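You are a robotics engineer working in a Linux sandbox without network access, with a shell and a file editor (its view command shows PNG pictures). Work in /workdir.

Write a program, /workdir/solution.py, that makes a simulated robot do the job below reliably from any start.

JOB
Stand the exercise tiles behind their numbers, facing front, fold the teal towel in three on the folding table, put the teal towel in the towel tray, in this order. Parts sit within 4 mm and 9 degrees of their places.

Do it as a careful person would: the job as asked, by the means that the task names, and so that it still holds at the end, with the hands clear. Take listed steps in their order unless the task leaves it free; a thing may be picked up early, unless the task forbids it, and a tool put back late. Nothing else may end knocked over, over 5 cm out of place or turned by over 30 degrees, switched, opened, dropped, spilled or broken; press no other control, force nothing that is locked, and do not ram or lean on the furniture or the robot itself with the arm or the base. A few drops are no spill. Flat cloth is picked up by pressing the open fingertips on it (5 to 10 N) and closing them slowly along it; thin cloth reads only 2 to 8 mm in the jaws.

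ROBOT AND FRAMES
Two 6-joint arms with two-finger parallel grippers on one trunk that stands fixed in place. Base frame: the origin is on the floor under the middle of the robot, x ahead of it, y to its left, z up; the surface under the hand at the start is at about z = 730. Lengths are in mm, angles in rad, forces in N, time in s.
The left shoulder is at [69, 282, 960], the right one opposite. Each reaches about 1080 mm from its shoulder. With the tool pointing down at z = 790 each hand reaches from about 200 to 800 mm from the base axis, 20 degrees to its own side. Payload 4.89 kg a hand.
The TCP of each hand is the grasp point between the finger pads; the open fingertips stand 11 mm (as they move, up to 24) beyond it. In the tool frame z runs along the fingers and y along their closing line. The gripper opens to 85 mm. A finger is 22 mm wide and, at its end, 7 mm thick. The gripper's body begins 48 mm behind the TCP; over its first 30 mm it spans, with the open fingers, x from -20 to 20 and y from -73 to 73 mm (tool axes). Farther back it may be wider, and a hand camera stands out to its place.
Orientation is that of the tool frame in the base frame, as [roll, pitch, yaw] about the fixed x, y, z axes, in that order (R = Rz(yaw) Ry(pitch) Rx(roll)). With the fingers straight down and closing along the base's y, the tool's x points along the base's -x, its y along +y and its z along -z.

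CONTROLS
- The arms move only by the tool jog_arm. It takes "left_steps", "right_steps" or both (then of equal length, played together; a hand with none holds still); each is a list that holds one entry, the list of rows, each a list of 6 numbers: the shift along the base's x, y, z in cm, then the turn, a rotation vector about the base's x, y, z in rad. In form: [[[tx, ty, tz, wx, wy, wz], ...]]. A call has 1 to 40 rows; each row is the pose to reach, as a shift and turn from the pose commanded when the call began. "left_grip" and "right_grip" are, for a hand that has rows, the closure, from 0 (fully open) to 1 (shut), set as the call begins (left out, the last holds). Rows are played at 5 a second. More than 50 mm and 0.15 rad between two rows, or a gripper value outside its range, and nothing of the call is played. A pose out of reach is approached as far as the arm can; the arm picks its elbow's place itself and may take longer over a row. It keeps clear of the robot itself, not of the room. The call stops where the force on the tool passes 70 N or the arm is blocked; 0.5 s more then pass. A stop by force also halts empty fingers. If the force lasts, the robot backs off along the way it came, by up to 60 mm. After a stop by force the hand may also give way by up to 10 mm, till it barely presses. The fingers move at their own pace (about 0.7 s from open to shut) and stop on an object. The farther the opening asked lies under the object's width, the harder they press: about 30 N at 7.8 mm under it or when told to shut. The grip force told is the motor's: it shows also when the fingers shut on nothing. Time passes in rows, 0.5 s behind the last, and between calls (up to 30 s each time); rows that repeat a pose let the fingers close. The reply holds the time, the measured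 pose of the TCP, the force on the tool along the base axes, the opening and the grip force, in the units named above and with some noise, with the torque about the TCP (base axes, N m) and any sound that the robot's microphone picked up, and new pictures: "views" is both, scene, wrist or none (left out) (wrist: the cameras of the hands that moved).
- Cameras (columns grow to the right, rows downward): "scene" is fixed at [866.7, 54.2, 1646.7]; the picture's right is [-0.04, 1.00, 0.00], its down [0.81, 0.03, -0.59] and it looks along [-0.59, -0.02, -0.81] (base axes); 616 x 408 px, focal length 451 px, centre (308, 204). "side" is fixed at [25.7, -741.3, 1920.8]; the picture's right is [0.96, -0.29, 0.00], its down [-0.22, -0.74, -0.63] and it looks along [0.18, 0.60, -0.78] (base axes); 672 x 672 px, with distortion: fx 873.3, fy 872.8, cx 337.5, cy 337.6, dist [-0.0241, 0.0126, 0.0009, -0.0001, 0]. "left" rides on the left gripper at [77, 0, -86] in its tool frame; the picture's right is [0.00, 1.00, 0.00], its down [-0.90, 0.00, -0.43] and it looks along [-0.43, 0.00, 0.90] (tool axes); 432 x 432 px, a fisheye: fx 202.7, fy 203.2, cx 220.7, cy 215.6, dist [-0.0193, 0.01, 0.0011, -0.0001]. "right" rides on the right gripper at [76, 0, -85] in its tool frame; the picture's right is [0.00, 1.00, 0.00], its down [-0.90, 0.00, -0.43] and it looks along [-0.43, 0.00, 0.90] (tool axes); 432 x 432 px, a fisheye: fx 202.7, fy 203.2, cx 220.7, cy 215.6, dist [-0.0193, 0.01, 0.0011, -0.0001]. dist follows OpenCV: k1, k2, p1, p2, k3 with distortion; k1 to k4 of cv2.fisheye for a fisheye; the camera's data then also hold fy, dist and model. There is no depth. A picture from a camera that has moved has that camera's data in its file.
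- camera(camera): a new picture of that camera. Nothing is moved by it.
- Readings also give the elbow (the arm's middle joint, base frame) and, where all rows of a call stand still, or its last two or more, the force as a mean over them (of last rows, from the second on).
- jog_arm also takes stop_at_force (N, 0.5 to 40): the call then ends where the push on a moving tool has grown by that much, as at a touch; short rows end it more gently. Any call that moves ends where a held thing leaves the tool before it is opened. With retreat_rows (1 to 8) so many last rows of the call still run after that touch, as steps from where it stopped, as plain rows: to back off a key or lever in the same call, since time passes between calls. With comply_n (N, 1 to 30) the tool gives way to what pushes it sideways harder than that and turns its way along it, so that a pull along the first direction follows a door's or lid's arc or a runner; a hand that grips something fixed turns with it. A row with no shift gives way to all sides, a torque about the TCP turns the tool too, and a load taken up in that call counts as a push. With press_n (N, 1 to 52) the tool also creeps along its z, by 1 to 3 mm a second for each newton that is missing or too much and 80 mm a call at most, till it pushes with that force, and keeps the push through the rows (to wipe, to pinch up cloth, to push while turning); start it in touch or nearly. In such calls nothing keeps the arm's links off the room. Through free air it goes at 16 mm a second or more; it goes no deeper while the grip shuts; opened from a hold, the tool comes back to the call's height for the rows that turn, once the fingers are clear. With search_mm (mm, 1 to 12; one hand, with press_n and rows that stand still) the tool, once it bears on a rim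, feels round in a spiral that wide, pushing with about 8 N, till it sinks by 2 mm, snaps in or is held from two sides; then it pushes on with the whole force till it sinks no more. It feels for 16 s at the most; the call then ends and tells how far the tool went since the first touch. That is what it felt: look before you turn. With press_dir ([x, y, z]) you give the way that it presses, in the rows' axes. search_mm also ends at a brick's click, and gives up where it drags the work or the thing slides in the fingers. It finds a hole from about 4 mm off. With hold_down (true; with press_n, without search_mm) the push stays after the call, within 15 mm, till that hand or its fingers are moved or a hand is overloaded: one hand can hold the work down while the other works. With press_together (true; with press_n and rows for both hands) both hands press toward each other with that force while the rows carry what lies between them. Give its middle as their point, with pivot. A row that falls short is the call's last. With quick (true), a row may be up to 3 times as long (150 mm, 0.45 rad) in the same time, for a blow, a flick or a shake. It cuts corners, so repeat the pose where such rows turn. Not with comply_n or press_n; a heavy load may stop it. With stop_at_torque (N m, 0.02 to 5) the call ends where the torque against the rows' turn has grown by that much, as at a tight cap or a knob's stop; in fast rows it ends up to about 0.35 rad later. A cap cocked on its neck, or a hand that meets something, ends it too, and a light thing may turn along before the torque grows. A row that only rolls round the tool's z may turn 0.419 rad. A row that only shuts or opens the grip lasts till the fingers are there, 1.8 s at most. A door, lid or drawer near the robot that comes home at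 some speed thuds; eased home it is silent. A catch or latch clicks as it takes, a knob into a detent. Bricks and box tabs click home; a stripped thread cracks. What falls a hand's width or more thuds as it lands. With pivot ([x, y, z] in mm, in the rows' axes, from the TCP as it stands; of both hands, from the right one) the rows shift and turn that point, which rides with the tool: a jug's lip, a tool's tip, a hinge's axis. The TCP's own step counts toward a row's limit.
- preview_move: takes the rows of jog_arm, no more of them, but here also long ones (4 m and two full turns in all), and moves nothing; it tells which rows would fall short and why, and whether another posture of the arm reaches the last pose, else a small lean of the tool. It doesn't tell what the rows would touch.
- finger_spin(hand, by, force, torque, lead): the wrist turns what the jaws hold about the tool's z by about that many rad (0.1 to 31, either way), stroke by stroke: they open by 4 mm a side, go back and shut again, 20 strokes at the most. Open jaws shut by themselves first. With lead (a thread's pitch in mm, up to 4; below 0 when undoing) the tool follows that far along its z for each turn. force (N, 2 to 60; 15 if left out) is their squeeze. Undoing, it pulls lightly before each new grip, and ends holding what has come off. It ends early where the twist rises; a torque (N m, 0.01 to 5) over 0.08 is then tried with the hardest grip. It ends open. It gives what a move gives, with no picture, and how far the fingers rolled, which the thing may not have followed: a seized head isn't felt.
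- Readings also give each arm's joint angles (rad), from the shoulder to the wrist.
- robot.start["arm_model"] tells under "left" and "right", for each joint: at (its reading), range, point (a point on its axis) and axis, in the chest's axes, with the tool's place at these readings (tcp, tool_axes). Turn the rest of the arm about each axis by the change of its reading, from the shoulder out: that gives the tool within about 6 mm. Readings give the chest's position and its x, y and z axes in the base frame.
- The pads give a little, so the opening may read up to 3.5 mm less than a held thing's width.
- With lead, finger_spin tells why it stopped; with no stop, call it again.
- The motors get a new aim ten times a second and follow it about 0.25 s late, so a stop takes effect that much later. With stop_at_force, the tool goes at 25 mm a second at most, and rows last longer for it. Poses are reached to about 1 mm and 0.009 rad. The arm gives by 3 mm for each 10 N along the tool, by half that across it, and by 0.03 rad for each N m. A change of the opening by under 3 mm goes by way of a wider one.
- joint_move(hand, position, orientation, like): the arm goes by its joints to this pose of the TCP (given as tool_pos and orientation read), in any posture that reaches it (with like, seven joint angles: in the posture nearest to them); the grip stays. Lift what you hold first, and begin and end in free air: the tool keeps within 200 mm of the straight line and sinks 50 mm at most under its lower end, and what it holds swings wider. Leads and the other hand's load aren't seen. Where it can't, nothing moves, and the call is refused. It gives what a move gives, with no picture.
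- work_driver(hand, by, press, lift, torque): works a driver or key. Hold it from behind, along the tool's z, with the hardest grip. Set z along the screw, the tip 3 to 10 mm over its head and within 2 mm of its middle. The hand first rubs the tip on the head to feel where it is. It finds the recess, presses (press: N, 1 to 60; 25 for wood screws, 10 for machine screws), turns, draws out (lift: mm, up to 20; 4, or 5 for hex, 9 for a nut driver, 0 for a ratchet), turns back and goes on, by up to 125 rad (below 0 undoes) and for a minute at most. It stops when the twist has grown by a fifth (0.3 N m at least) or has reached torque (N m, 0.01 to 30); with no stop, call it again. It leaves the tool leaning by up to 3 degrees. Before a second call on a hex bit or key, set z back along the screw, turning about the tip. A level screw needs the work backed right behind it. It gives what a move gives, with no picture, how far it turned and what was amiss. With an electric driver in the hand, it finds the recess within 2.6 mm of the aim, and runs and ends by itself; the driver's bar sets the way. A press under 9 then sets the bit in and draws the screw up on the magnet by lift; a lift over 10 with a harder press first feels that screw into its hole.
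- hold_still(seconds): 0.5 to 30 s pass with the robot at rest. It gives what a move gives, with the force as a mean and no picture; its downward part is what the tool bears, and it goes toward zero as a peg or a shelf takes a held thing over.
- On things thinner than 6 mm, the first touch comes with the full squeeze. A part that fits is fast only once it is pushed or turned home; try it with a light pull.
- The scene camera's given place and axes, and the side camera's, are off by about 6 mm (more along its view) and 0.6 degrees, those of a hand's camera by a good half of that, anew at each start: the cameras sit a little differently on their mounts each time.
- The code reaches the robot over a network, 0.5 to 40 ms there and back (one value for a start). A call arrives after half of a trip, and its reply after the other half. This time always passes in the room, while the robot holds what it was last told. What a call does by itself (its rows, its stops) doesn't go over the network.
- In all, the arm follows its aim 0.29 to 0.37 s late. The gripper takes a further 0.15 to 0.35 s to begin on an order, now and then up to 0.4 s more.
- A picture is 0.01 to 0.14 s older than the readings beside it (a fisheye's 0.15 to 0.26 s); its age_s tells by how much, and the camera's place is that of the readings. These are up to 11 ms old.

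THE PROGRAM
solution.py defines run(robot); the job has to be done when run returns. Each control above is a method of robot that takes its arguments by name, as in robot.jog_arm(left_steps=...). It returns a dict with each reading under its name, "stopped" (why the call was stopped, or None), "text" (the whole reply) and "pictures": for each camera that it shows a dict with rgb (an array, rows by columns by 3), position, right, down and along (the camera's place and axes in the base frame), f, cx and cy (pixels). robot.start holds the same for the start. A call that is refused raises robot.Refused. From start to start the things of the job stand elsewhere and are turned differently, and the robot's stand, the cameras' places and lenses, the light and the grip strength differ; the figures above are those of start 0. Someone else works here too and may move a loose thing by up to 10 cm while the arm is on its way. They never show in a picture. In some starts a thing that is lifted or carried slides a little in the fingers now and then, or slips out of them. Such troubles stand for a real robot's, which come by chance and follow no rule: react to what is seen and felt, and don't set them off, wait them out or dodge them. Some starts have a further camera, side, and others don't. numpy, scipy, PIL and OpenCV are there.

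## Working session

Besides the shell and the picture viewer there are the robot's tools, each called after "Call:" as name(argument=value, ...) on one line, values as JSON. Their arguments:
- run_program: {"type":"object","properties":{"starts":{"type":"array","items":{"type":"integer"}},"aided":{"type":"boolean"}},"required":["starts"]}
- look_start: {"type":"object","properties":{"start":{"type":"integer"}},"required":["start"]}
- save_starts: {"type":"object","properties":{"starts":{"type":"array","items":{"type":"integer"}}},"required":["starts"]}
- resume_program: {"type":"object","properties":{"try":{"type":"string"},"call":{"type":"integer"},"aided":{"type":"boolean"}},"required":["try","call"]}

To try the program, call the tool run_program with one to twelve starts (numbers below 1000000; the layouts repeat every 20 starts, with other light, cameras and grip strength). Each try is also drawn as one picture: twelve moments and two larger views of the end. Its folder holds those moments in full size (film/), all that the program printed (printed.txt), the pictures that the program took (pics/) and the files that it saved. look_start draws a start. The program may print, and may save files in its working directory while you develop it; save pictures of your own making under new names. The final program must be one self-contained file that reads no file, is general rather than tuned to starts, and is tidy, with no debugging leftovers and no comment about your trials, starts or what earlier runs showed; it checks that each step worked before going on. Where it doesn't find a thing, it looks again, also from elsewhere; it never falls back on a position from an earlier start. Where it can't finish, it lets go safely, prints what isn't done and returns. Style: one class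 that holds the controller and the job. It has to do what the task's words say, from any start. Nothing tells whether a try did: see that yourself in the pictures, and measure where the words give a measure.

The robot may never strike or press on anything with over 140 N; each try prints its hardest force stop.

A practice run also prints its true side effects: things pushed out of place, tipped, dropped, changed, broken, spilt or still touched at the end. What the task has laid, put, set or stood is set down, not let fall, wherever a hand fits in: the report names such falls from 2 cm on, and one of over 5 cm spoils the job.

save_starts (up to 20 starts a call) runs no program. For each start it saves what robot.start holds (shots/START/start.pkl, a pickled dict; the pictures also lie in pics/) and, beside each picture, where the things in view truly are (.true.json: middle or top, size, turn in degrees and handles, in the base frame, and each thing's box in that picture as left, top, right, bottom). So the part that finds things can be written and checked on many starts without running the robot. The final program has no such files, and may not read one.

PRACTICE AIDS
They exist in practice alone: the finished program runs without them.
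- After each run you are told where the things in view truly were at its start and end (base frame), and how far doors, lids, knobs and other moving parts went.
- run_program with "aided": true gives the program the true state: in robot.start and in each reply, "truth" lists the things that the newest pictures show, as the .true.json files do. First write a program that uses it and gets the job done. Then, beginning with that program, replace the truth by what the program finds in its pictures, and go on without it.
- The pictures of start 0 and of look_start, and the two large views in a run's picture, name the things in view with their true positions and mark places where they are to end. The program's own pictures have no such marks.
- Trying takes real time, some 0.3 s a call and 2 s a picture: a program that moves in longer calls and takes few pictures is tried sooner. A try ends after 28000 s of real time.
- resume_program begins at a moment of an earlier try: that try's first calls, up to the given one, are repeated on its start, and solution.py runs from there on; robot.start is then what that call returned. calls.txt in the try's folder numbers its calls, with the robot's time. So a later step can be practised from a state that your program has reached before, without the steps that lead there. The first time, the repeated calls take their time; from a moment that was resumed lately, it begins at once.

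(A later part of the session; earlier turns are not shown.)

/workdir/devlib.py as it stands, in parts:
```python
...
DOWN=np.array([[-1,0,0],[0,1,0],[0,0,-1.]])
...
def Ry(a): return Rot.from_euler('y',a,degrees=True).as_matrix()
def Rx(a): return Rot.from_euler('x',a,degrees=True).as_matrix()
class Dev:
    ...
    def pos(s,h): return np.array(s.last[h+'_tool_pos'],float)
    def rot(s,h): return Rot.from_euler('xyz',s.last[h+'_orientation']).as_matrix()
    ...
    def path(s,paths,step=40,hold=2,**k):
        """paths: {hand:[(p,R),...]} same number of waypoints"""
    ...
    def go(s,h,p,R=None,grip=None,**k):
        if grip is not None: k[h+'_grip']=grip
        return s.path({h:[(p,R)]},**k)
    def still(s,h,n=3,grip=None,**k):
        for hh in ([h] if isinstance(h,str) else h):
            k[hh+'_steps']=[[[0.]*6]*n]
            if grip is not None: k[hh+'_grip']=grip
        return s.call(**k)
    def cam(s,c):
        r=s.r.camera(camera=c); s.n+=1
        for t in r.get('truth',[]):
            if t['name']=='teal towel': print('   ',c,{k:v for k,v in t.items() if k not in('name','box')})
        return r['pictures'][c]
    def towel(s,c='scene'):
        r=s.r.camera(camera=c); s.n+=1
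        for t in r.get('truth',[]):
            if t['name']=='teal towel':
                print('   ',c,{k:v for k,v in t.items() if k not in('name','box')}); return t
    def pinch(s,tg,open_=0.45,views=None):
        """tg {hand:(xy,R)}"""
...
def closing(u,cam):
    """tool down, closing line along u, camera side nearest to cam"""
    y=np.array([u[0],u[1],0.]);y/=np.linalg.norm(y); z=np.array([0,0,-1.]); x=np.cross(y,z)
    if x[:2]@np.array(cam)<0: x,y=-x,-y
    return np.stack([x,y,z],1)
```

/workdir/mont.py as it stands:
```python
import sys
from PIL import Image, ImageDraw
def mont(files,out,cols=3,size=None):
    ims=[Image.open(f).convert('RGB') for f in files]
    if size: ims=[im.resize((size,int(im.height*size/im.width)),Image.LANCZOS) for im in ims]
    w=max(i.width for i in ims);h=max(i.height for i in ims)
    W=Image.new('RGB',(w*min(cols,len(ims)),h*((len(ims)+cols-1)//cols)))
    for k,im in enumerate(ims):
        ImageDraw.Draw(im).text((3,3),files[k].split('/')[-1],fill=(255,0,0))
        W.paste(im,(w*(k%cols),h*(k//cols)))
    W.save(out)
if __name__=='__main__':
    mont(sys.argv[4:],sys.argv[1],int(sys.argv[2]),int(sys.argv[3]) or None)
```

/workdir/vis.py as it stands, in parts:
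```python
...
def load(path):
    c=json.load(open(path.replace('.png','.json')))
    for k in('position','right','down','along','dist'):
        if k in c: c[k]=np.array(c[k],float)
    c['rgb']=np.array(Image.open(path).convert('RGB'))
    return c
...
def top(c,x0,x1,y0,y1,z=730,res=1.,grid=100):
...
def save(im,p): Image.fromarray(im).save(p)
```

Call:
resume_program(try="003_start0", call=13, aided=true)

```text
start 0: the program ran to its end; ended at 73 s after 26 calls; force stops 0; side effects: gym towel is still touched; picture: runs/004_start0/film.png
truly, at the start (base frame, mm): exercise stand middle [517.0, 91.0, 743.0], turned -92.0 degrees; exercise tile middle [605.0, 93.0, 777.0], turned -92.0 degrees; exercise tile middle [601.0, -13.0, 777.0], turned -92.0 degrees; exercise tile middle [612.0, 305.0, 777.0], turned -92.0 degrees; exercise tile middle [603.0, 40.0, 777.0], turned -92.0 degrees; exercise tile middle [610.0, 252.0, 777.0], turned -92.0 degrees; exercise tile middle [607.0, 146.0, 777.0], turned -92.0 degrees; exercise tile middle [609.0, 199.0, 777.0], turned -92.0 degrees; teal towel middle [351.0, -201.0, 750.0], its own corners [[349.0, -227.0, 733.0], [418.0, -303.0, 737.0], [436.0, -81.0, 743.0], [172.0, -141.0, 733.0]], 33% lying open; folding table top [585.0, -345.0, 730.0], turned -90.0 degrees; towel tray top [345.0, 175.0, 735.0], turned -90.0 degrees; thumb nut middle [637.0, 455.0, 737.0], turned -90.0 degrees; press cap middle [688.0, 455.0, 738.0], turned -90.0 degrees; thumb nut middle [583.0, 455.0, 737.0], turned -90.0 degrees; press cap middle [736.0, 455.0, 738.0], turned -90.0 degrees; tile holder middle [603.0, 146.0, 743.0], turned -92.0 degrees
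truly, at the end (base frame, mm): exercise stand middle [517.0, 91.0, 743.0], turned -92.0 degrees; exercise tile middle [605.0, 93.0, 777.0], turned -92.0 degrees; exercise tile middle [601.0, -13.0, 777.0], turned -92.0 degrees; exercise tile middle [612.0, 305.0, 777.0], turned -92.0 degrees; exercise tile middle [603.0, 40.0, 777.0], turned -92.0 degrees; exercise tile middle [610.0, 252.0, 777.0], turned -92.0 degrees; exercise tile middle [607.0, 146.0, 777.0], turned -92.0 degrees; exercise tile middle [609.0, 199.0, 777.0], turned -92.0 degrees; teal towel middle [346.0, -385.0, 1027.0], its own corners [[350.0, -635.0, 1076.0], [306.0, -522.0, 996.0], [353.0, -127.0, 1072.0], [330.0, -269.0, 862.0]], 26% lying open; folding table top [585.0, -345.0, 730.0], turned -90.0 degrees; towel tray top [345.0, 175.0, 735.0], turned -90.0 degrees; folded grey shorts middle [371.0, -860.0, 754.0], turned -89.0 degrees; folded grey shorts middle [363.0, -863.0, 738.0], turned -91.0 degrees; stopwatch middle [601.0, -730.0, 739.0], turned -82.0 degrees
ow's line, as far along as the tool got ["stopped in row 6 (left hand): the force on the tool changed by as much as was asked; the commanded pose now lies on the row's line, as far along as the tool got"]
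11 t 51.3 | r [423.7, -586.2, 770.5] F[-0.3, 0.1, 0.3] w47.3 g0.1  
12 t 53.0 | r [423.3, -587.5, 755.1] F[0.0, 1.3, 3.0] w47.4 g0.3 stopped in row 6 (right hand): the force on the tool changed by as much as was asked; the commanded pose now lies on the row's line, as far along as the tool got ["stopped in row 6 (right hand): the force on the tool changed by as much as was asked; the commanded pose now lies on the row's line, as far along as the tool got"]
13 t 54.0 | l [380.9, -86.2, 755.9] F[-0.06, 0.04, 3.03] w47.3 g0.5  
14 t 55.8 | l [381.9, -87.5, 757.1] F[0.25, -2.33, 6.97] w23.9 g1.7  
15 t 57.9 | l [381.4, -87.0, 757.1] F[-0.09, -0.72, 6.77] w4.7 g19.4  
16 t 58.9 | r [422.8, -588.2, 754.3] F[0.55, 0.82, 4.14] w47.4 g1.7  
17 t 61.1 | r [423.0, -587.1, 756.7] F[0.0, 1.99, 7.53] w23.3 g1.1  
18 t 63.8 | r [423.0, -587.5, 757.0] F[0.43, 1.23, 7.14] w4.0 g30.1  
19 t 67.8 | l [351.1, -128.2, 1095.9] F[-0.28, -0.71, -0.01] w4.3 g18.6 | r [350.3, -599.7, 1096.3] F[-0.27, 0.76, 0.18] w4.0 g29.7  
    scene {'centre': [346.0, -368.0, 1001.0], 'corners': [[318.0, -130.0, 1071.0], [333.0, -600.0, 1075.0], [383.0, -601.0, 1068.0], [364.0, -128.0, 1071.0]], 'top_z': 1086.0, 'own_corners': [[351.0, -601.0, 1072.0], [292.0, -502.0, 986.0], [353.0, -127.0, 1072.0], [324.0, -245.0, 849.0]], 'lies_open': 0.29}
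21 t 69.2 | r [349.6, -610.2, 1100.5] F[-0.34, 0.48, -0.33] w4.0 g29.8  
22 t 70.5 | r [351.0, -621.0, 1099.5] F[0.02, 0.38, -0.33] w4.0 g29.5  
23 t 71.7 | r [349.5, -634.7, 1099.7] F[-0.11, 1.15, -0.25] w4.0 g29.7  
    scene {'centre': [345.0, -386.0, 1027.0], 'corners': [[318.0, -131.0, 1070.0], [332.0, -635.0, 1078.0], [383.0, -635.0, 1071.0], [364.0, -128.0, 1071.0]], 'top_z': 1088.0, 'own_corners': [[350.0, -635.0, 1076.0], [306.0, -522.0, 996.0], [353.0, -127.0, 1072.0], [325.0, -269.0, 862.0]], 'lies_open': 0.26}
25 t 72.7 | l [351.1, -128.3, 1095.9] F[0.18, -1.4, -0.41] w4.3 g19.1 | r [349.5, -634.6, 1099.7] F[-0.25, 1.18, -0.19] w4.0 g30.0  
    side {'centre': [346.0, -385.0, 1027.0], 'corners': [[318.0, -131.0, 1070.0], [332.0, -635.0, 1078.0], [383.0, -635.0, 1071.0], [364.0, -128.0, 1071.0]], 'top_z': 1088.0, 'own_corners': [[350.0, -635.0, 1076.0], [306.0, -522.0, 996.0], [353.0, -127.0, 1072.0], [330.0, -269.0, 862.0]], 'lies_open': 0.25}
```

```bash
cd /workdir; R=$(ls -d runs/* | tail -1); python3 mont.py pics/m.png 4 400 $(ls $R/pics/*.png | grep -v 000_)
```

```text
(no output)
```

View /workdir/pics/m.png

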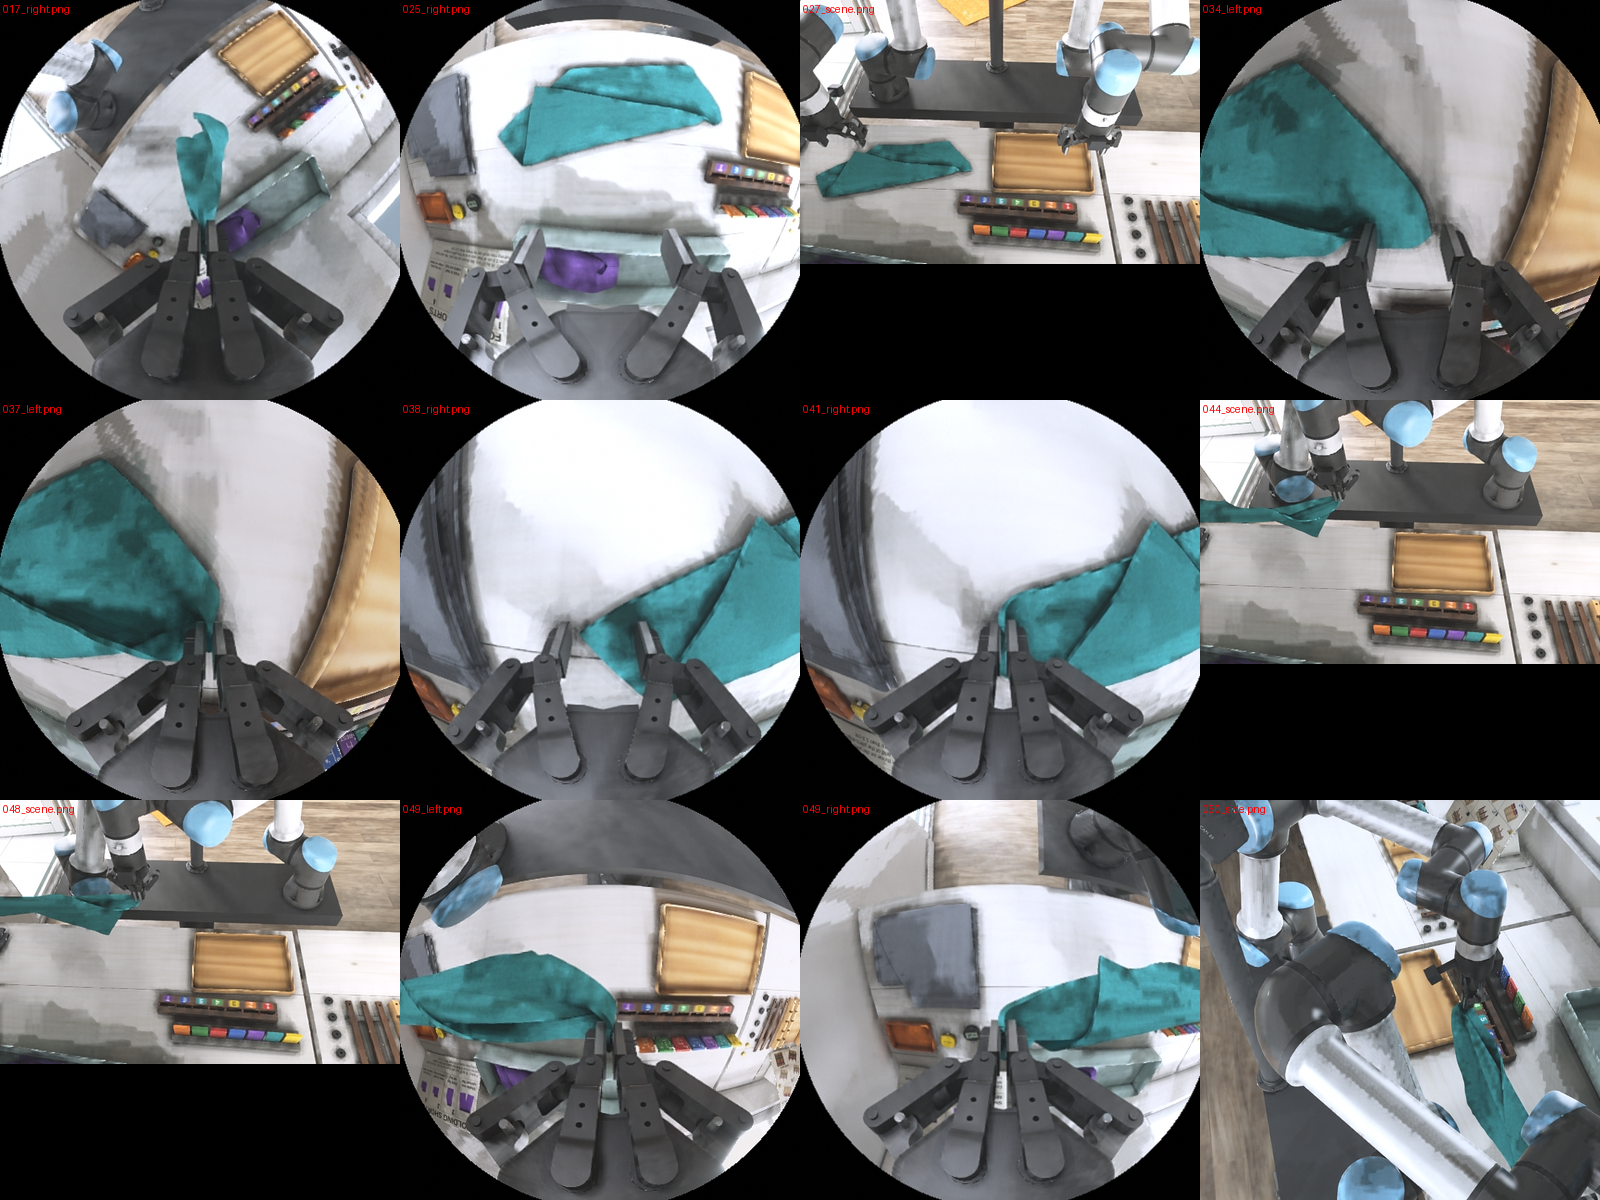

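```bash
cd /workdir; python3 -c "
from vis import *
ims=[]
for s,n in((0,'scene'),(13,'scene'),(11,'scene'),(12,'scene')):
  c=load(f'shots/{s}/pics/000_{n}.png')
  ims.append(top(c,-200,300,-600,600,z=797,res=2.,grid=50*2))
save(np.vstack([np.hstack(ims[:2]),np.hstack(ims[2:])]),'pics/m.png')
"
cat > e3.py <<'E'
def run(robot):
    d=Dev(robot)
    d.go('left',[450,100,950],DOWN)
    e=np.array([.74,.67]); n=np.array([.67,-.74])
    c3=np.array([172,-141.])
    pr=c3+e*58+n*12
    pl=np.array([436-16,-81-12.])
    d.go('right',[300,-200,900],closing(n,(1,1)))
    d.pinch({'left':(pl,closing((0,1),(1,0))@np.diag([-1,-1,1])),'right':(pr,closing(n,(-1,-1)))},views='wrist')
    l,r=d.pos('left'),d.pos('right')
    d.towel()
    RL=closing((1,0),(0,1)); RR=closing((1,0),(0,1))
    d.path({'left':[([*l[:2],850],None),([360,-140,1100],RL),([330,-170,1250],Rx(-20)@RL)],'right':[([*(r[:2]+[20,0]),850],None),([280,-320,1100],RR),([330,-380,1250],RR)]},step=25)
    d.towel()
    for k in range(3):
        d.go('right',[330,-390-k*10,1250],RR,hold=4)
    d.towel()
    d.still(['left','right'],2,views='wrist')
    d.cam('side')
E
python3 - <<'E'
exec(open('/workdir/devlib.py').read())
n=np.array([.67,-.74])
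print(closing(n,(-1,-1)),closing(n,(1,1)))
E
```

```text
[[-0.74129841 -0.67117559  0.        ]
 [-0.67117559  0.74129841  0.        ]
 [-0.         -0.         -1.        ]] [[ 0.74129841  0.67117559  0.        ]
 [ 0.67117559 -0.74129841  0.        ]
 [ 0.          0.         -1.        ]]
```

View /workdir/pics/m.png

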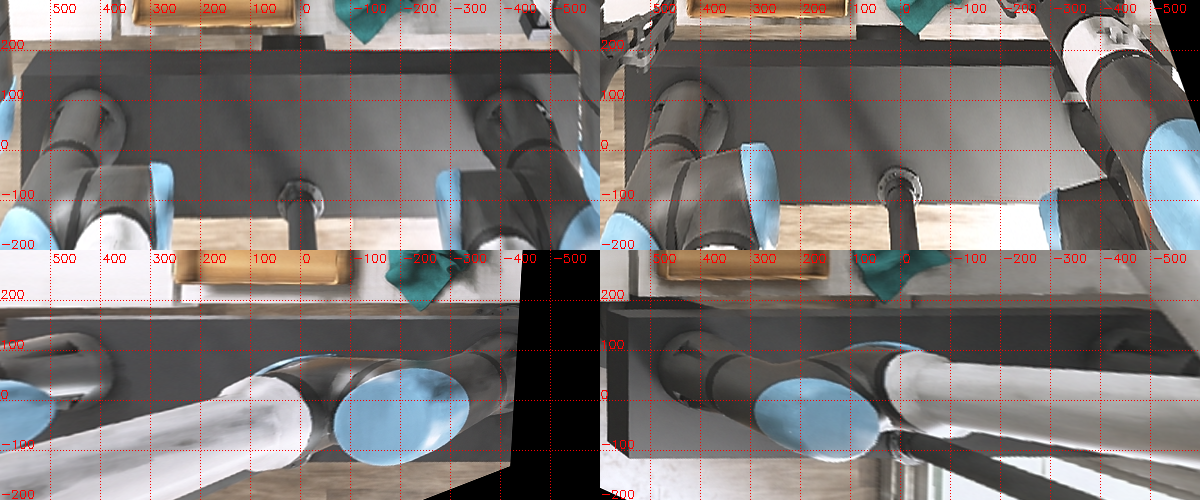

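```bash
cd /workdir; sed -i 's/\[l for l in r\[.text.\].split(.\\n.) if not l.startswith((.left.,.right.,.chest.,.time.))\]/[l for l in r["text"].split("\\n") if not l.startswith(("left","right","chest","time","stopped in row"))]/; s/r\[.stopped.\] or ..,$/(r["stopped"] or "")[:110],/' devlib.py; grep -n "stopped" devlib.py
cat > e3.py <<'E'
def run(robot):
    d=Dev(robot)
    d.go('left',[450,100,950],DOWN)
    e=np.array([.74,.67]); n=np.array([.67,-.74])
    c3=np.array([172,-141.])
    pr=c3+e*58+n*16
    pl=np.array([436-16,-81-16.])
    d.go('right',[300,-200,900],closing(n,(-1,-1)))
    d.pinch({'left':(pl,DOWN),'right':(pr,closing(n,(-1,-1)))},views='wrist')
    l,r=d.pos('left'),d.pos('right')
    d.towel()
    RL=RR=closing((1,0),(0,-1))
    d.path({'left':[([*l[:2],850],None),([360,-140,1100],RL),([330,-170,1250],Rx(-20)@RL)],'right':[([*(r[:2]+[20,0]),850],None),([280,-320,1100],RR),([330,-380,1250],RR)]},step=25)
    d.towel()
    for k in range(3):
        d.go('right',[330,-390-k*10,1250],RR,hold=4)
    d.towel()
    d.still(['left','right'],2,views='wrist')
    d.cam('side')
E
cat devlib.py e3.py > solution.py
cat > last.sh <<'E'
#!/bin/bash
# montage of the last run's own pictures
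R=$(ls -d runs/* | tail -1); python3 mont.py pics/m.png ${1:-4} ${2:-400} $(ls $R/pics/*.png | grep -v 000_ | tail -${3:-100}); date
E
chmod +x last.sh
```

```text
17:            print(s.n,'t',r['time'],*[f"| {h[0]} {r[h+'_tool_pos']} F{r.get(h+'_mean force',r[h+'_force'])} w{r[h+'_grip_width']} g{r[h+'_grasp_force']}" for h in hs],(r["stopped"] or "")[:110],
18:              [l for l in r["text"].split("\n") if not l.startswith(("left","right","chest","time","stopped in row"))] or '')
44:            if r['stopped']: break
```

Call:
run_program(starts=[0], aided=true)

```text
start 0: the program ran to its end; ended at 36 s after 22 calls; force stops 0; side effects: gym towel is still touched; picture: runs/005_start0/film.png
truly, at the start (base frame, mm): exercise stand middle [517.0, 91.0, 743.0], turned -92.0 degrees; exercise tile middle [605.0, 93.0, 777.0], turned -92.0 degrees; exercise tile middle [601.0, -13.0, 777.0], turned -92.0 degrees; exercise tile middle [612.0, 305.0, 777.0], turned -92.0 degrees; exercise tile middle [603.0, 40.0, 777.0], turned -92.0 degrees; exercise tile middle [610.0, 252.0, 777.0], turned -92.0 degrees; exercise tile middle [607.0, 146.0, 777.0], turned -92.0 degrees; exercise tile middle [609.0, 199.0, 777.0], turned -92.0 degrees; teal towel middle [351.0, -201.0, 750.0], its own corners [[349.0, -227.0, 733.0], [418.0, -303.0, 737.0], [436.0, -81.0, 743.0], [172.0, -141.0, 733.0]], 33% lying open; folding table top [585.0, -345.0, 730.0], turned -90.0 degrees; towel tray top [345.0, 175.0, 735.0], turned -90.0 degrees; thumb nut middle [637.0, 455.0, 737.0], turned -90.0 degrees; press cap middle [688.0, 455.0, 738.0], turned -90.0 degrees; thumb nut middle [583.0, 455.0, 737.0], turned -90.0 degrees; press cap middle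 [736.0, 455.0, 738.0], turned -90.0 degrees; tile holder middle [603.0, 146.0, 743.0], turned -92.0 degrees
truly, at the end (base frame, mm): exercise stand middle [517.0, 91.0, 743.0], turned -92.0 degrees; exercise tile middle [605.0, 93.0, 777.0], turned -92.0 degrees; exercise tile middle [601.0, -13.0, 777.0], turned -92.0 degrees; exercise tile middle [612.0, 305.0, 777.0], turned -92.0 degrees; exercise tile middle [603.0, 40.0, 777.0], turned -92.0 degrees; exercise tile middle [610.0, 252.0, 777.0], turned -92.0 degrees; exercise tile middle [607.0, 146.0, 777.0], turned -92.0 degrees; exercise tile middle [609.0, 199.0, 777.0], turned -92.0 degrees; teal towel middle [336.0, -293.0, 1046.0], its own corners [[314.0, -392.0, 802.0], [368.0, -145.0, 852.0], [329.0, -165.0, 1231.0], [299.0, -447.0, 1220.0]], 8% lying open; folding table top [585.0, -345.0, 730.0], turned -90.0 degrees; towel tray top [345.0, 175.0, 735.0], turned -90.0 degrees
 -1.2, 1.5] w47.4 g0.6 stopped in row 6 (left hand): the force on the tool changed by as much as was asked; the commanded pose now li 
6 t 11.7 | r [224.4, -114.0, 768.7] F[0.3, 0.1, -0.9] w47.3 g0.0  
7 t 13.2 | r [225.7, -114.3, 754.6] F[0.3, 0.2, 2.5] w47.3 g0.6 stopped in row 5 (right hand): the force on the tool changed by as much as was asked; the commanded pose now l 
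8 t 14.3 | l [420.6, -98.2, 753.9] F[-0.3, 0.17, 3.63] w47.4 g1.1  
9 t 16.7 | l [421.1, -98.2, 756.3] F[-0.26, -1.2, 7.87] w23.3 g0.2  
10 t 18.7 | l [421.2, -98.7, 756.7] F[-0.21, -2.01, 6.86] w5.4 g19.8  
11 t 19.8 | r [225.8, -114.3, 754.1] F[-0.52, 0.17, 4.49] w47.5 g0.8  
12 t 21.8 | r [226.5, -114.4, 756.5] F[1.27, 0.02, 7.02] w23.3 g0.9  
13 t 24.2 | r [225.9, -114.4, 756.8] F[-1.26, -0.51, 6.93] w4.4 g28.9  
    scene {'centre': [350.0, -199.0, 750.0], 'corners': [[175.0, -141.0, 732.0], [418.0, -303.0, 737.0], [435.0, -98.0, 745.0], [264.0, -73.0, 737.0]], 'top_z': 803.0, 'own_corners': [[349.0, -227.0, 733.0], [418.0, -303.0, 737.0], [435.0, -98.0, 745.0], [172.0, -126.0, 729.0]], 'lies_open': 0.33}
15 t 30.3 | l [330.3, -169.3, 1247.1] F[0.06, -0.16, 0.26] w4.9 g18.2 | r [329.1, -382.0, 1249.0] F[-0.05, -0.28, 0.23] w4.4 g30.2  
    scene {'centre': [331.0, -278.0, 1046.0], 'corners': [[306.0, -433.0, 1221.0], [329.0, -439.0, 1201.0], [368.0, -150.0, 853.0], [311.0, -157.0, 850.0]], 'top_z': 1257.0, 'own_corners': [[286.0, -361.0, 803.0], [368.0, -150.0, 853.0], [329.0, -162.0, 1232.0], [296.0, -421.0, 1221.0]], 'lies_open': 0.11}
17 t 32.0 | r [330.4, -388.6, 1248.9] F[0.38, 0.18, -0.37] w4.4 g29.7  
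18 t 33.6 | r [330.0, -399.0, 1252.0] F[-0.06, 4.99, 0.53] w4.4 g30.0  
19 t 35.2 | r [330.9, -407.5, 1250.0] F[0.02, 11.7, 0.8] w4.4 g29.8  
    scene {'centre': [336.0, -292.0, 1046.0], 'corners': [[300.0, -448.0, 1220.0], [336.0, -461.0, 1199.0], [370.0, -141.0, 853.0], [321.0, -169.0, 845.0]], 'top_z': 1251.0, 'own_corners': [[313.0, -391.0, 801.0], [370.0, -141.0, 853.0], [329.0, -165.0, 1231.0], [300.0, -448.0, 1220.0]], 'lies_open': 0.08}
21 t 36.3 | l [330.2, -172.0, 1246.1] F[0.07, -11.8, -1.46] w4.9 g18.0 | r [330.9, -407.5, 1250.0] F[-0.43, 12.0, 0.7] w4.4 g29.6  
    side {'centre': [336.0, -293.0, 1046.0], 'corners': [[299.0, -447.0, 1220.0], [335.0, -461.0, 1199.0], [368.0, -145.0, 852.0], [317.0, -171.0, 845.0]], 'top_z': 1251.0, 'own_corners': [[314.0, -392.0, 802.0], [368.0, -145.0, 852.0], [329.0, -165.0, 1231.0], [299.0, -447.0, 1220.0]], 'lies_open': 0.08}
```

```bash
cd /workdir; ./last.sh
```

```text
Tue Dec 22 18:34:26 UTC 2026
```

View /workdir/pics/m.png

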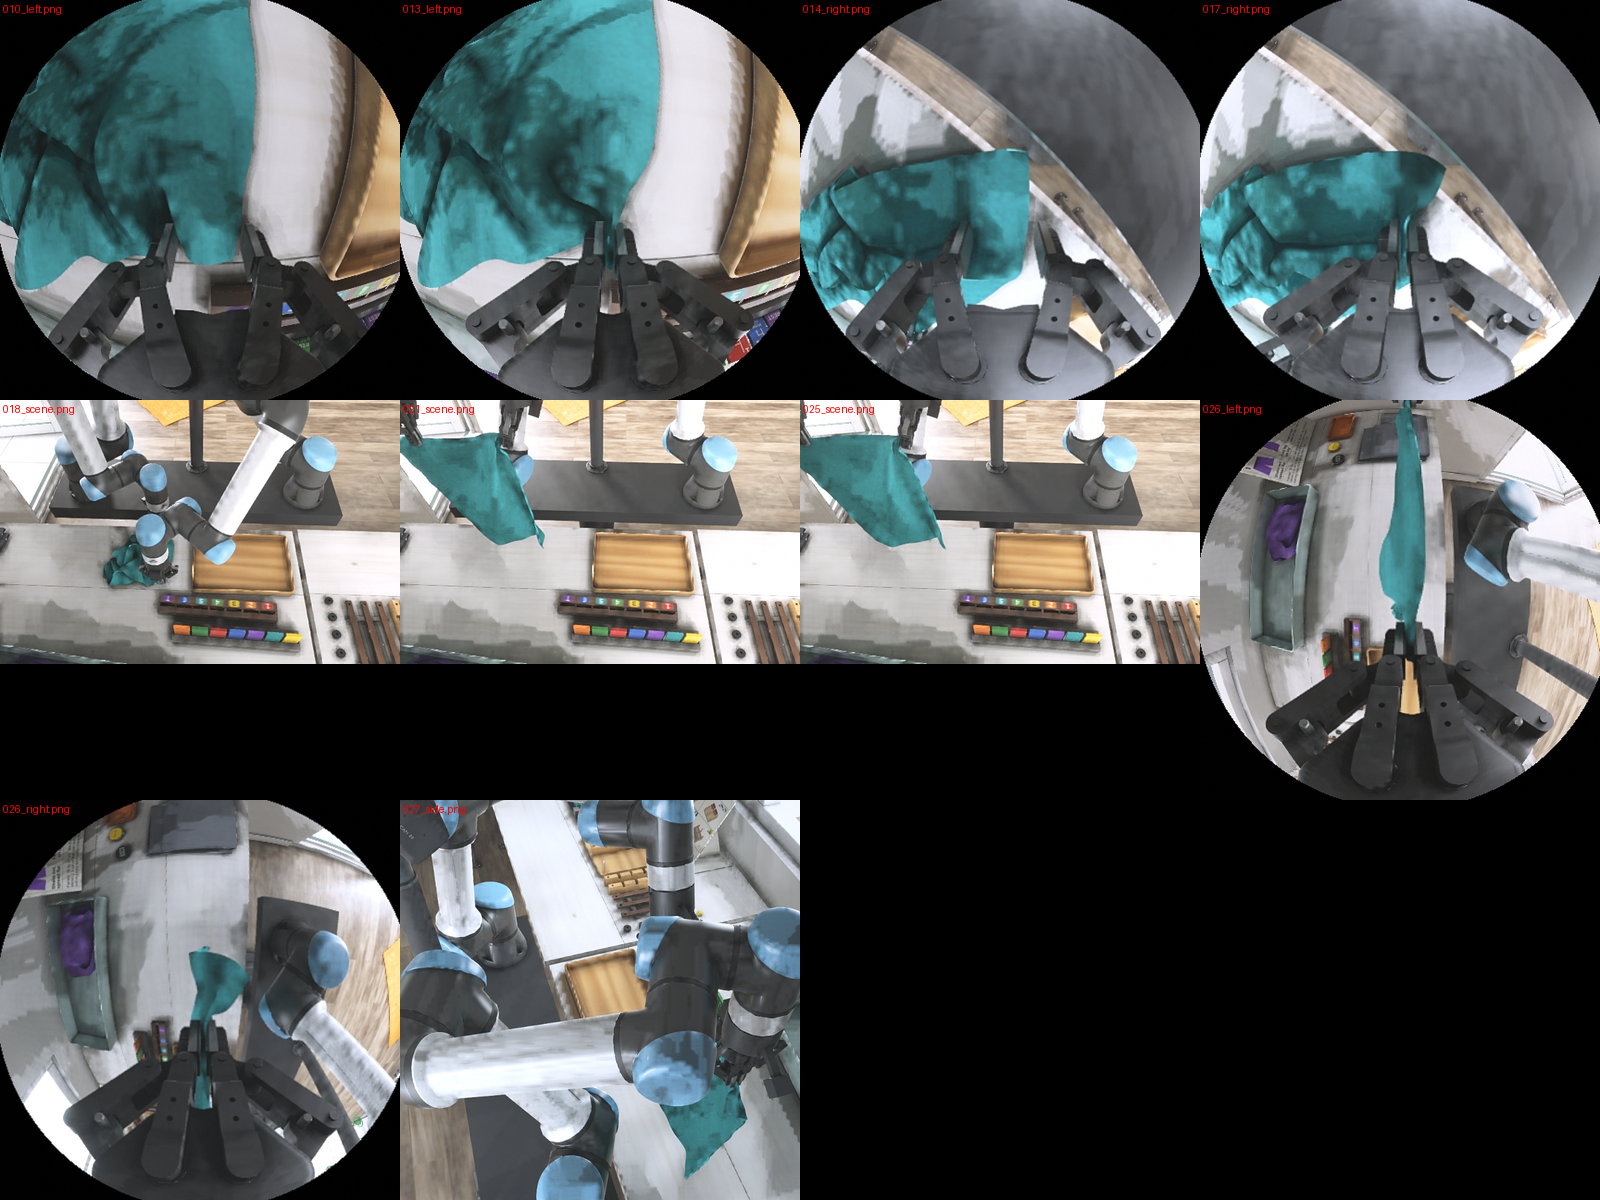

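```bash
cd /workdir; cat >> devlib.py <<'E'
RX=closing((1,0),(0,-1))
def both(d,pts,yl,yr,**k):
    """pts: (x,z,left tilt)"""
    return d.path({'left':[([x,yl,z],Rx(-t)@RX) for x,z,t in pts],'right':[([x,yr,z],RX) for x,z,t in pts]},**k)
def look(d,p=(430,-330,1020)):
    d.path({'left':[([d.pos('left')[0],d.pos('left')[1],900],None),([420,0,1000],DOWN)],'right':[([*d.pos('right')[:2],900],None),(p,DOWN)]},hold=3,left_grip=.45,right_grip=.45)
    d.cam('right'); return d.towel()
E
cat > e4.py <<'E'
def run(robot):
    d=Dev(robot)
    yl,yr=-190,-410
    both(d,[(250,1250,20),(250,1200,20)],yl,yr,step=20,hold=5)
    d.towel()
    both(d,[(400,1070,10),(580,900,0)],yl,yr,step=20)
    d.towel()
    both(d,[(520,880,0),(440,815,0),(410,775,0)],yl,yr,step=20)
    d.still(['left','right'],3,grip=.6)
    t=look(d)
    c=np.array(t['own_corners'])[:,:2]
    a,b=c[1],c[0]
    e=(a-b)/np.linalg.norm(a-b); n=np.array([e[1],-e[0]])
    R=closing(n,(0,-1))
    d.pinch({'left':(a-e*15+n*16,R),'right':(b+e*15+n*16,R)},views='wrist')
    l,r=d.pos('left'),d.pos('right')
    d.towel()
    yl,yr=-170,-435
    both(d,[(l[0]+30,850,0),(380,1100,10),(300,1240,20)],yl,yr,step=25,hold=5)
    d.towel()
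    for k in range(3):
        d.go('right',[300,-440-k*5,1240],RX,hold=4)
    d.towel()
E
cat devlib.py e4.py > solution.py
```

```text
(no output)
```

Call:
resume_program(try="005_start0", call=17, aided=true)

```text
start 0: the program ran to its end; ended at 78 s after 27 calls; force stops 0; side effects: gym towel is still touched; picture: runs/006_start0/film.png
truly, at the start (base frame, mm): exercise stand middle [517.0, 91.0, 743.0], turned -92.0 degrees; exercise tile middle [605.0, 93.0, 777.0], turned -92.0 degrees; exercise tile middle [601.0, -13.0, 777.0], turned -92.0 degrees; exercise tile middle [612.0, 305.0, 777.0], turned -92.0 degrees; exercise tile middle [603.0, 40.0, 777.0], turned -92.0 degrees; exercise tile middle [610.0, 252.0, 777.0], turned -92.0 degrees; exercise tile middle [607.0, 146.0, 777.0], turned -92.0 degrees; exercise tile middle [609.0, 199.0, 777.0], turned -92.0 degrees; teal towel middle [351.0, -201.0, 750.0], its own corners [[349.0, -227.0, 733.0], [418.0, -303.0, 737.0], [436.0, -81.0, 743.0], [172.0, -141.0, 733.0]], 33% lying open; folding table top [585.0, -345.0, 730.0], turned -90.0 degrees; towel tray top [345.0, 175.0, 735.0], turned -90.0 degrees; thumb nut middle [637.0, 455.0, 737.0], turned -90.0 degrees; press cap middle [688.0, 455.0, 738.0], turned -90.0 degrees; thumb nut middle [583.0, 455.0, 737.0], turned -90.0 degrees; press cap middle [736.0, 455.0, 738.0], turned -90.0 degrees; tile holder middle [603.0, 146.0, 743.0], turned -92.0 degrees
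truly, at the end (base frame, mm): exercise stand middle [517.0, 91.0, 743.0], turned -92.0 degrees; exercise tile middle [605.0, 93.0, 777.0], turned -92.0 degrees; exercise tile middle [601.0, -13.0, 777.0], turned -92.0 degrees; exercise tile middle [612.0, 305.0, 777.0], turned -92.0 degrees; exercise tile middle [603.0, 40.0, 777.0], turned -92.0 degrees; exercise tile middle [610.0, 252.0, 777.0], turned -92.0 degrees; exercise tile middle [607.0, 146.0, 777.0], turned -92.0 degrees; exercise tile middle [609.0, 199.0, 777.0], turned -92.0 degrees; teal towel middle [297.0, -191.0, 937.0], its own corners [[355.0, -255.0, 734.0], [326.0, -153.0, 779.0], [298.0, -180.0, 1222.0], [294.0, -123.0, 958.0]], 10% lying open; folding table top [585.0, -345.0, 730.0], turned -90.0 degrees; towel tray top [345.0, 175.0, 735.0], turned -90.0 degrees
n': 0.56}
    scene {'centre': [431.0, -301.0, 738.0], 'corners': [[307.0, -189.0, 733.0], [258.0, -404.0, 734.0], [544.0, -453.0, 744.0], [536.0, -154.0, 738.0]], 'top_z': 779.0, 'own_corners': [[258.0, -404.0, 734.0], [374.0, -156.0, 737.0], [398.0, -178.0, 760.0], [383.0, -466.0, 733.0]], 'lies_open': 0.56}
10 t 53.5 | l [382.5, -177.9, 829.9] F[0.6, -1.1, -0.1] w46.8 g0.1 | r [288.3, -392.2, 845.6] F[0.5, 0.3, -0.9] w47.2 g0.0  
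11 t 54.8 | l [382.8, -177.3, 768.0] F[0.9, 0.8, -0.2] w46.8 g0.0  
12 t 56.1 | l [382.7, -176.9, 761.6] F[-0.1, 0.9, 3.9] w46.8 g0.0 stopped in row 4 (left hand): the force on the tool changed by as much as was asked; the commanded pose now li 
13 t 57.0 | r [288.4, -392.2, 845.7] F[-1.0, -1.3, -0.2] w47.2 g0.0  
14 t 57.8 | r [288.4, -392.2, 845.7] F[0.7, -0.5, -0.1] w47.2 g0.1  
15 t 58.9 | l [383.3, -177.6, 760.6] F[-0.29, 0.57, 4.29] w46.9 g0.3  
16 t 60.7 | l [384.0, -178.2, 762.4] F[2.52, -1.09, 7.24] w23.8 g1.2  
17 t 62.4 | l [384.2, -178.3, 762.6] F[1.84, -0.98, 6.62] w2.2 g29.7  
18 t 63.2 | r [288.3, -391.8, 844.4] F[1.4, -0.7, -0.8] w47.2 g0.0  
19 t 64.6 | r [288.3, -391.8, 844.5] F[0.06, 0.11, 0.14] w23.2 g0.1  
20 t 66.1 | r [288.2, -391.8, 844.5] F[-0.48, 0.12, 0.15] w0.0 g22.4  
    scene {'centre': [422.0, -294.0, 738.0], 'corners': [[302.0, -180.0, 733.0], [257.0, -409.0, 734.0], [543.0, -440.0, 745.0], [513.0, -143.0, 737.0]], 'top_z': 763.0, 'own_corners': [[257.0, -409.0, 734.0], [353.0, -150.0, 735.0], [381.0, -185.0, 747.0], [382.0, -458.0, 733.0]], 'lies_open': 0.55}
22 t 72.5 | l [298.2, -168.8, 1235.2] F[-0.09, 0.09, -0.05] w2.2 g30.0 | r [300.6, -432.7, 1241.2] F[-0.28, 0.4, 0.25] w0.0 g22.4  
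    scene {'centre': [297.0, -190.0, 937.0], 'corners': [[227.0, -193.0, 749.0], [355.0, -255.0, 734.0], [382.0, -185.0, 748.0], [276.0, -130.0, 774.0]], 'top_z': 1227.0, 'own_corners': [[355.0, -255.0, 734.0], [334.0, -136.0, 781.0], [298.0, -180.0, 1222.0], [305.0, -124.0, 958.0]], 'lies_open': 0.1}
24 t 74.2 | r [299.9, -441.1, 1239.0] F[0.06, -0.06, 0.05] w0.0 g22.4  
25 t 75.8 | r [300.2, -445.1, 1240.0] F[0.08, 0.16, 0.0] w0.0 g22.4  
26 t 77.5 | r [299.2, -450.7, 1240.2] F[-0.14, -0.24, 0.05] w0.0 g22.5  
    scene {'centre': [297.0, -191.0, 937.0], 'corners': [[220.0, -185.0, 755.0], [355.0, -255.0, 734.0], [388.0, -198.0, 776.0], [294.0, -123.0, 958.0]], 'top_z': 1227.0, 'own_corners': [[355.0, -255.0, 734.0], [326.0, -153.0, 779.0], [298.0, -180.0, 1222.0], [294.0, -123.0, 958.0]], 'lies_open': 0.1}
```

```bash
cd /workdir; ./last.sh; cat $(ls -d runs/* | tail -1)/printed.txt | cut -c1-330 | head -24
```

```text
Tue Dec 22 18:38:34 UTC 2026
1 t 35.2 | l [248.5, -188.6, 1199.2] F[-0.05, -1.47, -0.86] w4.8 g17.8 | r [249.6, -410.0, 1198.4] F[0.03, 1.38, -0.18] w4.4 g29.8  
    scene {'centre': [258.0, -299.0, 998.0], 'corners': [[226.0, -460.0, 1170.0], [250.0, -465.0, 1149.0], [281.0, -149.0, 808.0], [231.0, -177.0, 801.0]], 'top_z': 1209.0, 'own_corners': [[241.0, -389.0, 749.0], [281.0, -149.0, 808.0], [247.0, -181.0, 1184.0], [216.0, -449.0, 1171.0]], 'lies_open': 0.1}
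3 t 40.9 | l [580.8, -191.2, 899.6] F[0.43, -0.41, -0.21] w4.8 g17.4 | r [581.7, -409.7, 898.9] F[0.13, 0.0, -0.38] w4.4 g29.8  
    scene {'centre': [479.0, -300.0, 773.0], 'corners': [[258.0, -404.0, 734.0], [582.0, -466.0, 850.0], [580.0, -179.0, 888.0], [319.0, -180.0, 733.0]], 'top_z': 904.0, 'own_corners': [[258.0, -404.0, 734.0], [374.0, -156.0, 737.0], [580.0, -179.0, 888.0], [549.0, -449.0, 870.0]], 'lies_open': 0.63}
5 t 44.6 | l [409.4, -191.0, 776.9] F[0.09, -0.17, -0.4] w4.8 g17.8 | r [409.2, -409.4, 777.7] F[0.17, 0.07, -0.15] w4.4 g30.3  
6 t 46.4 | l [409.4, -191.0, 776.9] F[-0.07, 0.01, 0.06] w34.1 g0.0 | r [409.2, -409.4, 777.8] F[0.0, -0.01, -0.13] w34.4 g0.1  
7 t 51.0 | l [420.4, 2.6, 1000.4] F[-0.22, 0.41, 0.13] w46.8 g0.1 | r [429.6, -330.2, 1019.1] F[-0.28, 0.16, 0.06] w47.2 g0.1  
    right {'centre': [431.0, -301.0, 738.0], 'corners': [[307.0, -189.0, 733.0], [258.0, -404.0, 734.0], [544.0, -453.0, 744.0], [536.0, -154.0, 738.0]], 'top_z': 779.0, 'own_corners': [[258.0, -404.0, 734.0], [374.0, -156.0, 737.0], [398.0, -178.0, 760.0], [383.0, -466.0, 733.0]], 'lies_open': 0.56}
    scene {'centre': [431.0, -301.0, 738.0], 'corners': [[307.0, -189.0, 733.0], [258.0, -404.0, 734.0], [544.0, -453.0, 744.0], [536.0, -154.0, 738.0]], 'top_z': 779.0, 'own_corners': [[258.0, -404.0, 734.0], [374.0, -156.0, 737.0], [398.0, -178.0, 760.0], [383.0, -466.0, 733.0]], 'lies_open': 0.56}
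10 t 53.5 | l [382.5, -177.9, 829.9] F[0.6, -1.1, -0.1] w46.8 g0.1 | r [288.3, -392.2, 845.6] F[0.5, 0.3, -0.9] w47.2 g0.0  
11 t 54.8 | l [382.8, -177.3, 768.0] F[0.9, 0.8, -0.2] w46.8 g0.0  
12 t 56.1 | l [382.7, -176.9, 761.6] F[-0.1, 0.9, 3.9] w46.8 g0.0 stopped in row 4 (left hand): the force on the tool changed by as much as was asked; the commanded pose now li 
13 t 57.0 | r [288.4, -392.2, 845.7] F[-1.0, -1.3, -0.2] w47.2 g0.0  
14 t 57.8 | r [288.4, -392.2, 845.7] F[0.7, -0.5, -0.1] w47.2 g0.1  
15 t 58.9 | l [383.3, -177.6, 760.6] F[-0.29, 0.57, 4.29] w46.9 g0.3  
16 t 60.7 | l [384.0, -178.2, 762.4] F[2.52, -1.09, 7.24] w23.8 g1.2  
17 t 62.4 | l [384.2, -178.3, 762.6] F[1.84, -0.98, 6.62] w2.2 g29.7  
18 t 63.2 | r [288.3, -391.8, 844.4] F[1.4, -0.7, -0.8] w47.2 g0.0  
19 t 64.6 | r [288.3, -391.8, 844.5] F[0.06, 0.11, 0.14] w23.2 g0.1  
20 t 66.1 | r [288.2, -391.8, 844.5] F[-0.48, 0.12, 0.15] w0.0 g22.4  
    scene {'centre': [422.0, -294.0, 738.0], 'corners': [[302.0, -180.0, 733.0], [257.0, -409.0, 734.0], [543.0, -440.0, 745.0], [513.0, -143.0, 737.0]], 'top_z': 763.0, 'own_corners': [[257.0, -409.0, 734.0], [353.0, -150.0, 735.0], [381.0, -185.0, 747.0], [382.0, -458.0, 733.0]], 'lies_open': 0.55}
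22 t 72.5 | l [298.2, -168.8, 1235.2] F[-0.09, 0.09, -0.05] w2.2 g30.0 | r [300.6, -432.7, 1241.2] F[-0.28, 0.4, 0.25] w0.0 g22.4  
    scene {'centre': [297.0, -190.0, 937.0], 'corners': [[227.0, -193.0, 749.0], [355.0, -255.0, 734.0], [382.0, -185.0, 748.0], [276.0, -130.0, 774.0]], 'top_z': 1227.0, 'own_corners': [[355.0, -255.0, 734.0], [334.0, -136.0, 781.0], [298.0, -180.0, 1222.0], [305.0, -124.0, 958.0]], 'lies_open': 0.1}
24 t 74.2 | r [299.9, -441.1, 1239.0] F[0.06, -0.06, 0.05] w0.0 g22.4  
```

View /workdir/pics/m.png

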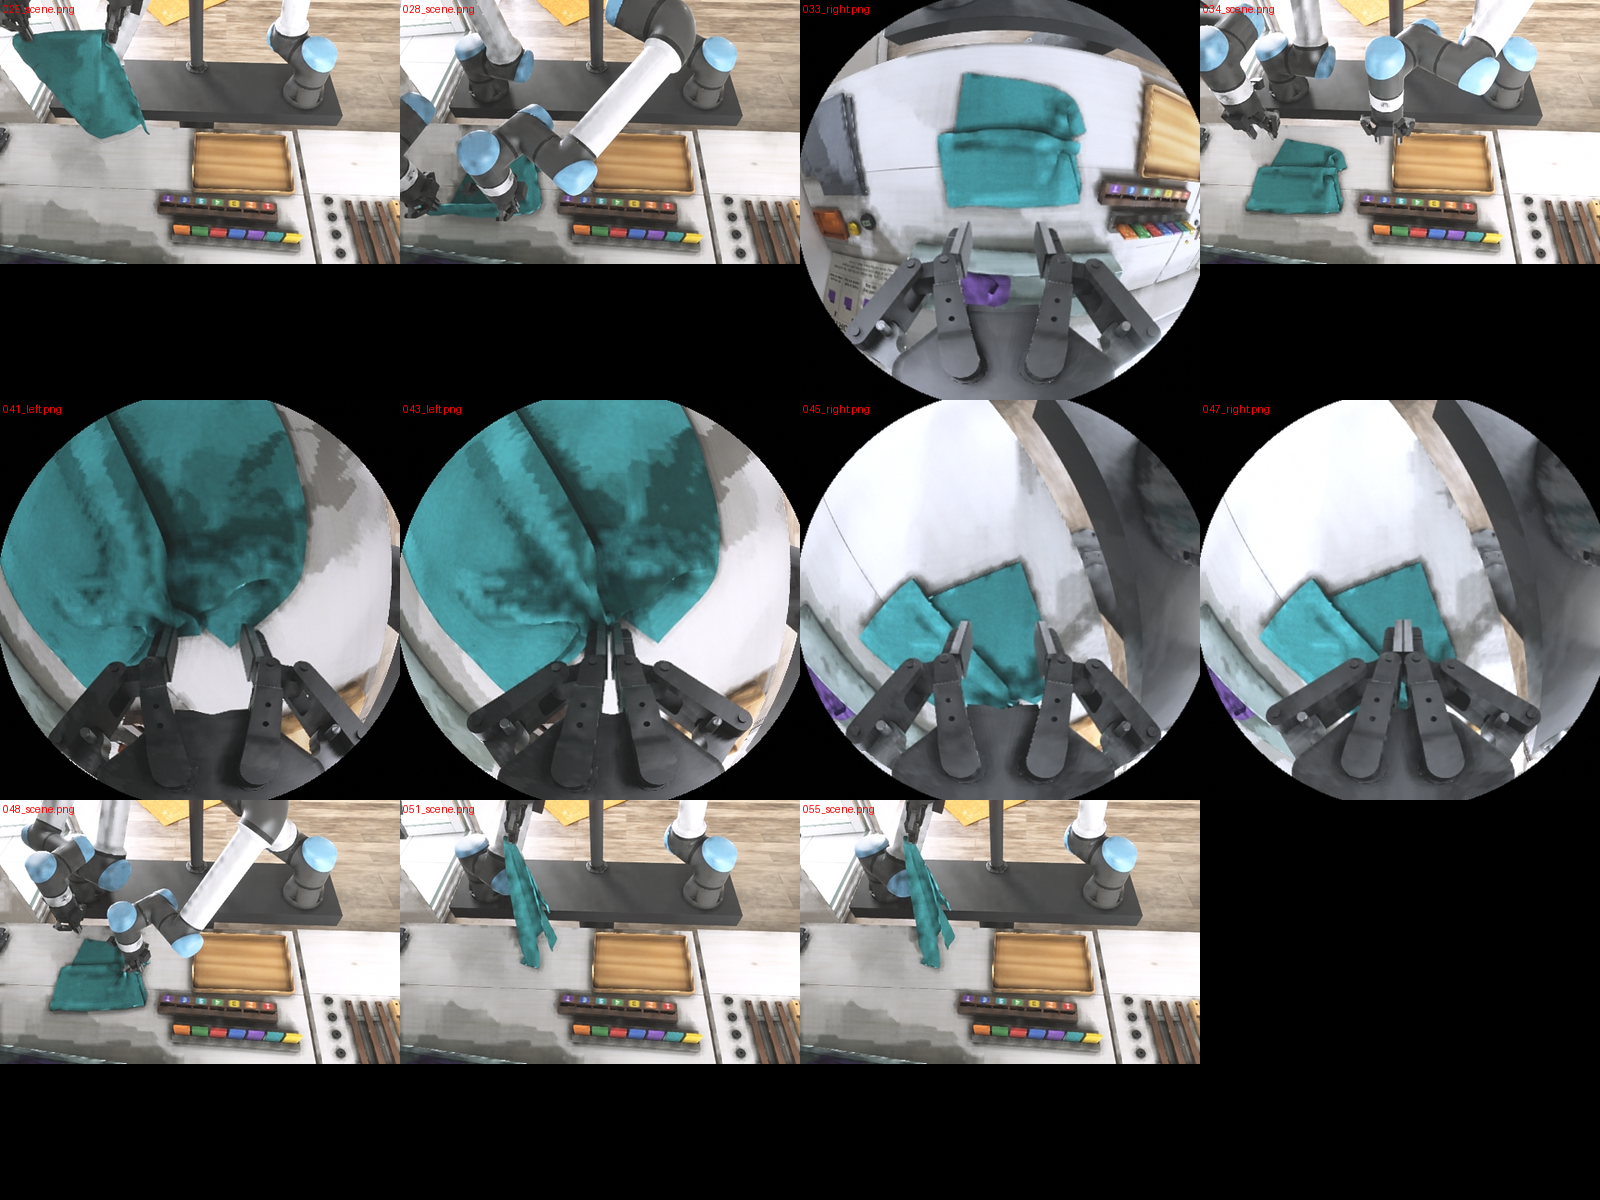

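```bash
cd /workdir; cat > e5.py <<'E'
def run(robot):
    d=Dev(robot)
    d.path({'left':[([450,200,1000],RX)],'right':[([480,-350,900],RX)]})
    def pv(h,p,R,show=False):
        rows=[[float(v) for v in np.r_[(np.array(p)-d.pos(h))/10,Rot.from_matrix(R@d.rot(h).T).as_rotvec()]]]
        r=robot.preview_move(**{h+'_steps':[rows]})
        if show: print(p,r)
        return r
    pv('right',[288,-392,755],RX,True)
    pv('right',[400,-392,755],RX,True)
    pv('left',[700,-392,755],RX,True)
    pv('right',[288,-392,755],Ry(25)@RX,True)
    pv('right',[320,-392,755],RX,True)
    pv('right',[340,-392,755],RX,True)
    r=d.go('right',[288,-392,790],RX); print(r['text'],list(r))
E
cat devlib.py e5.py > solution.py
```

```text
(no output)
```

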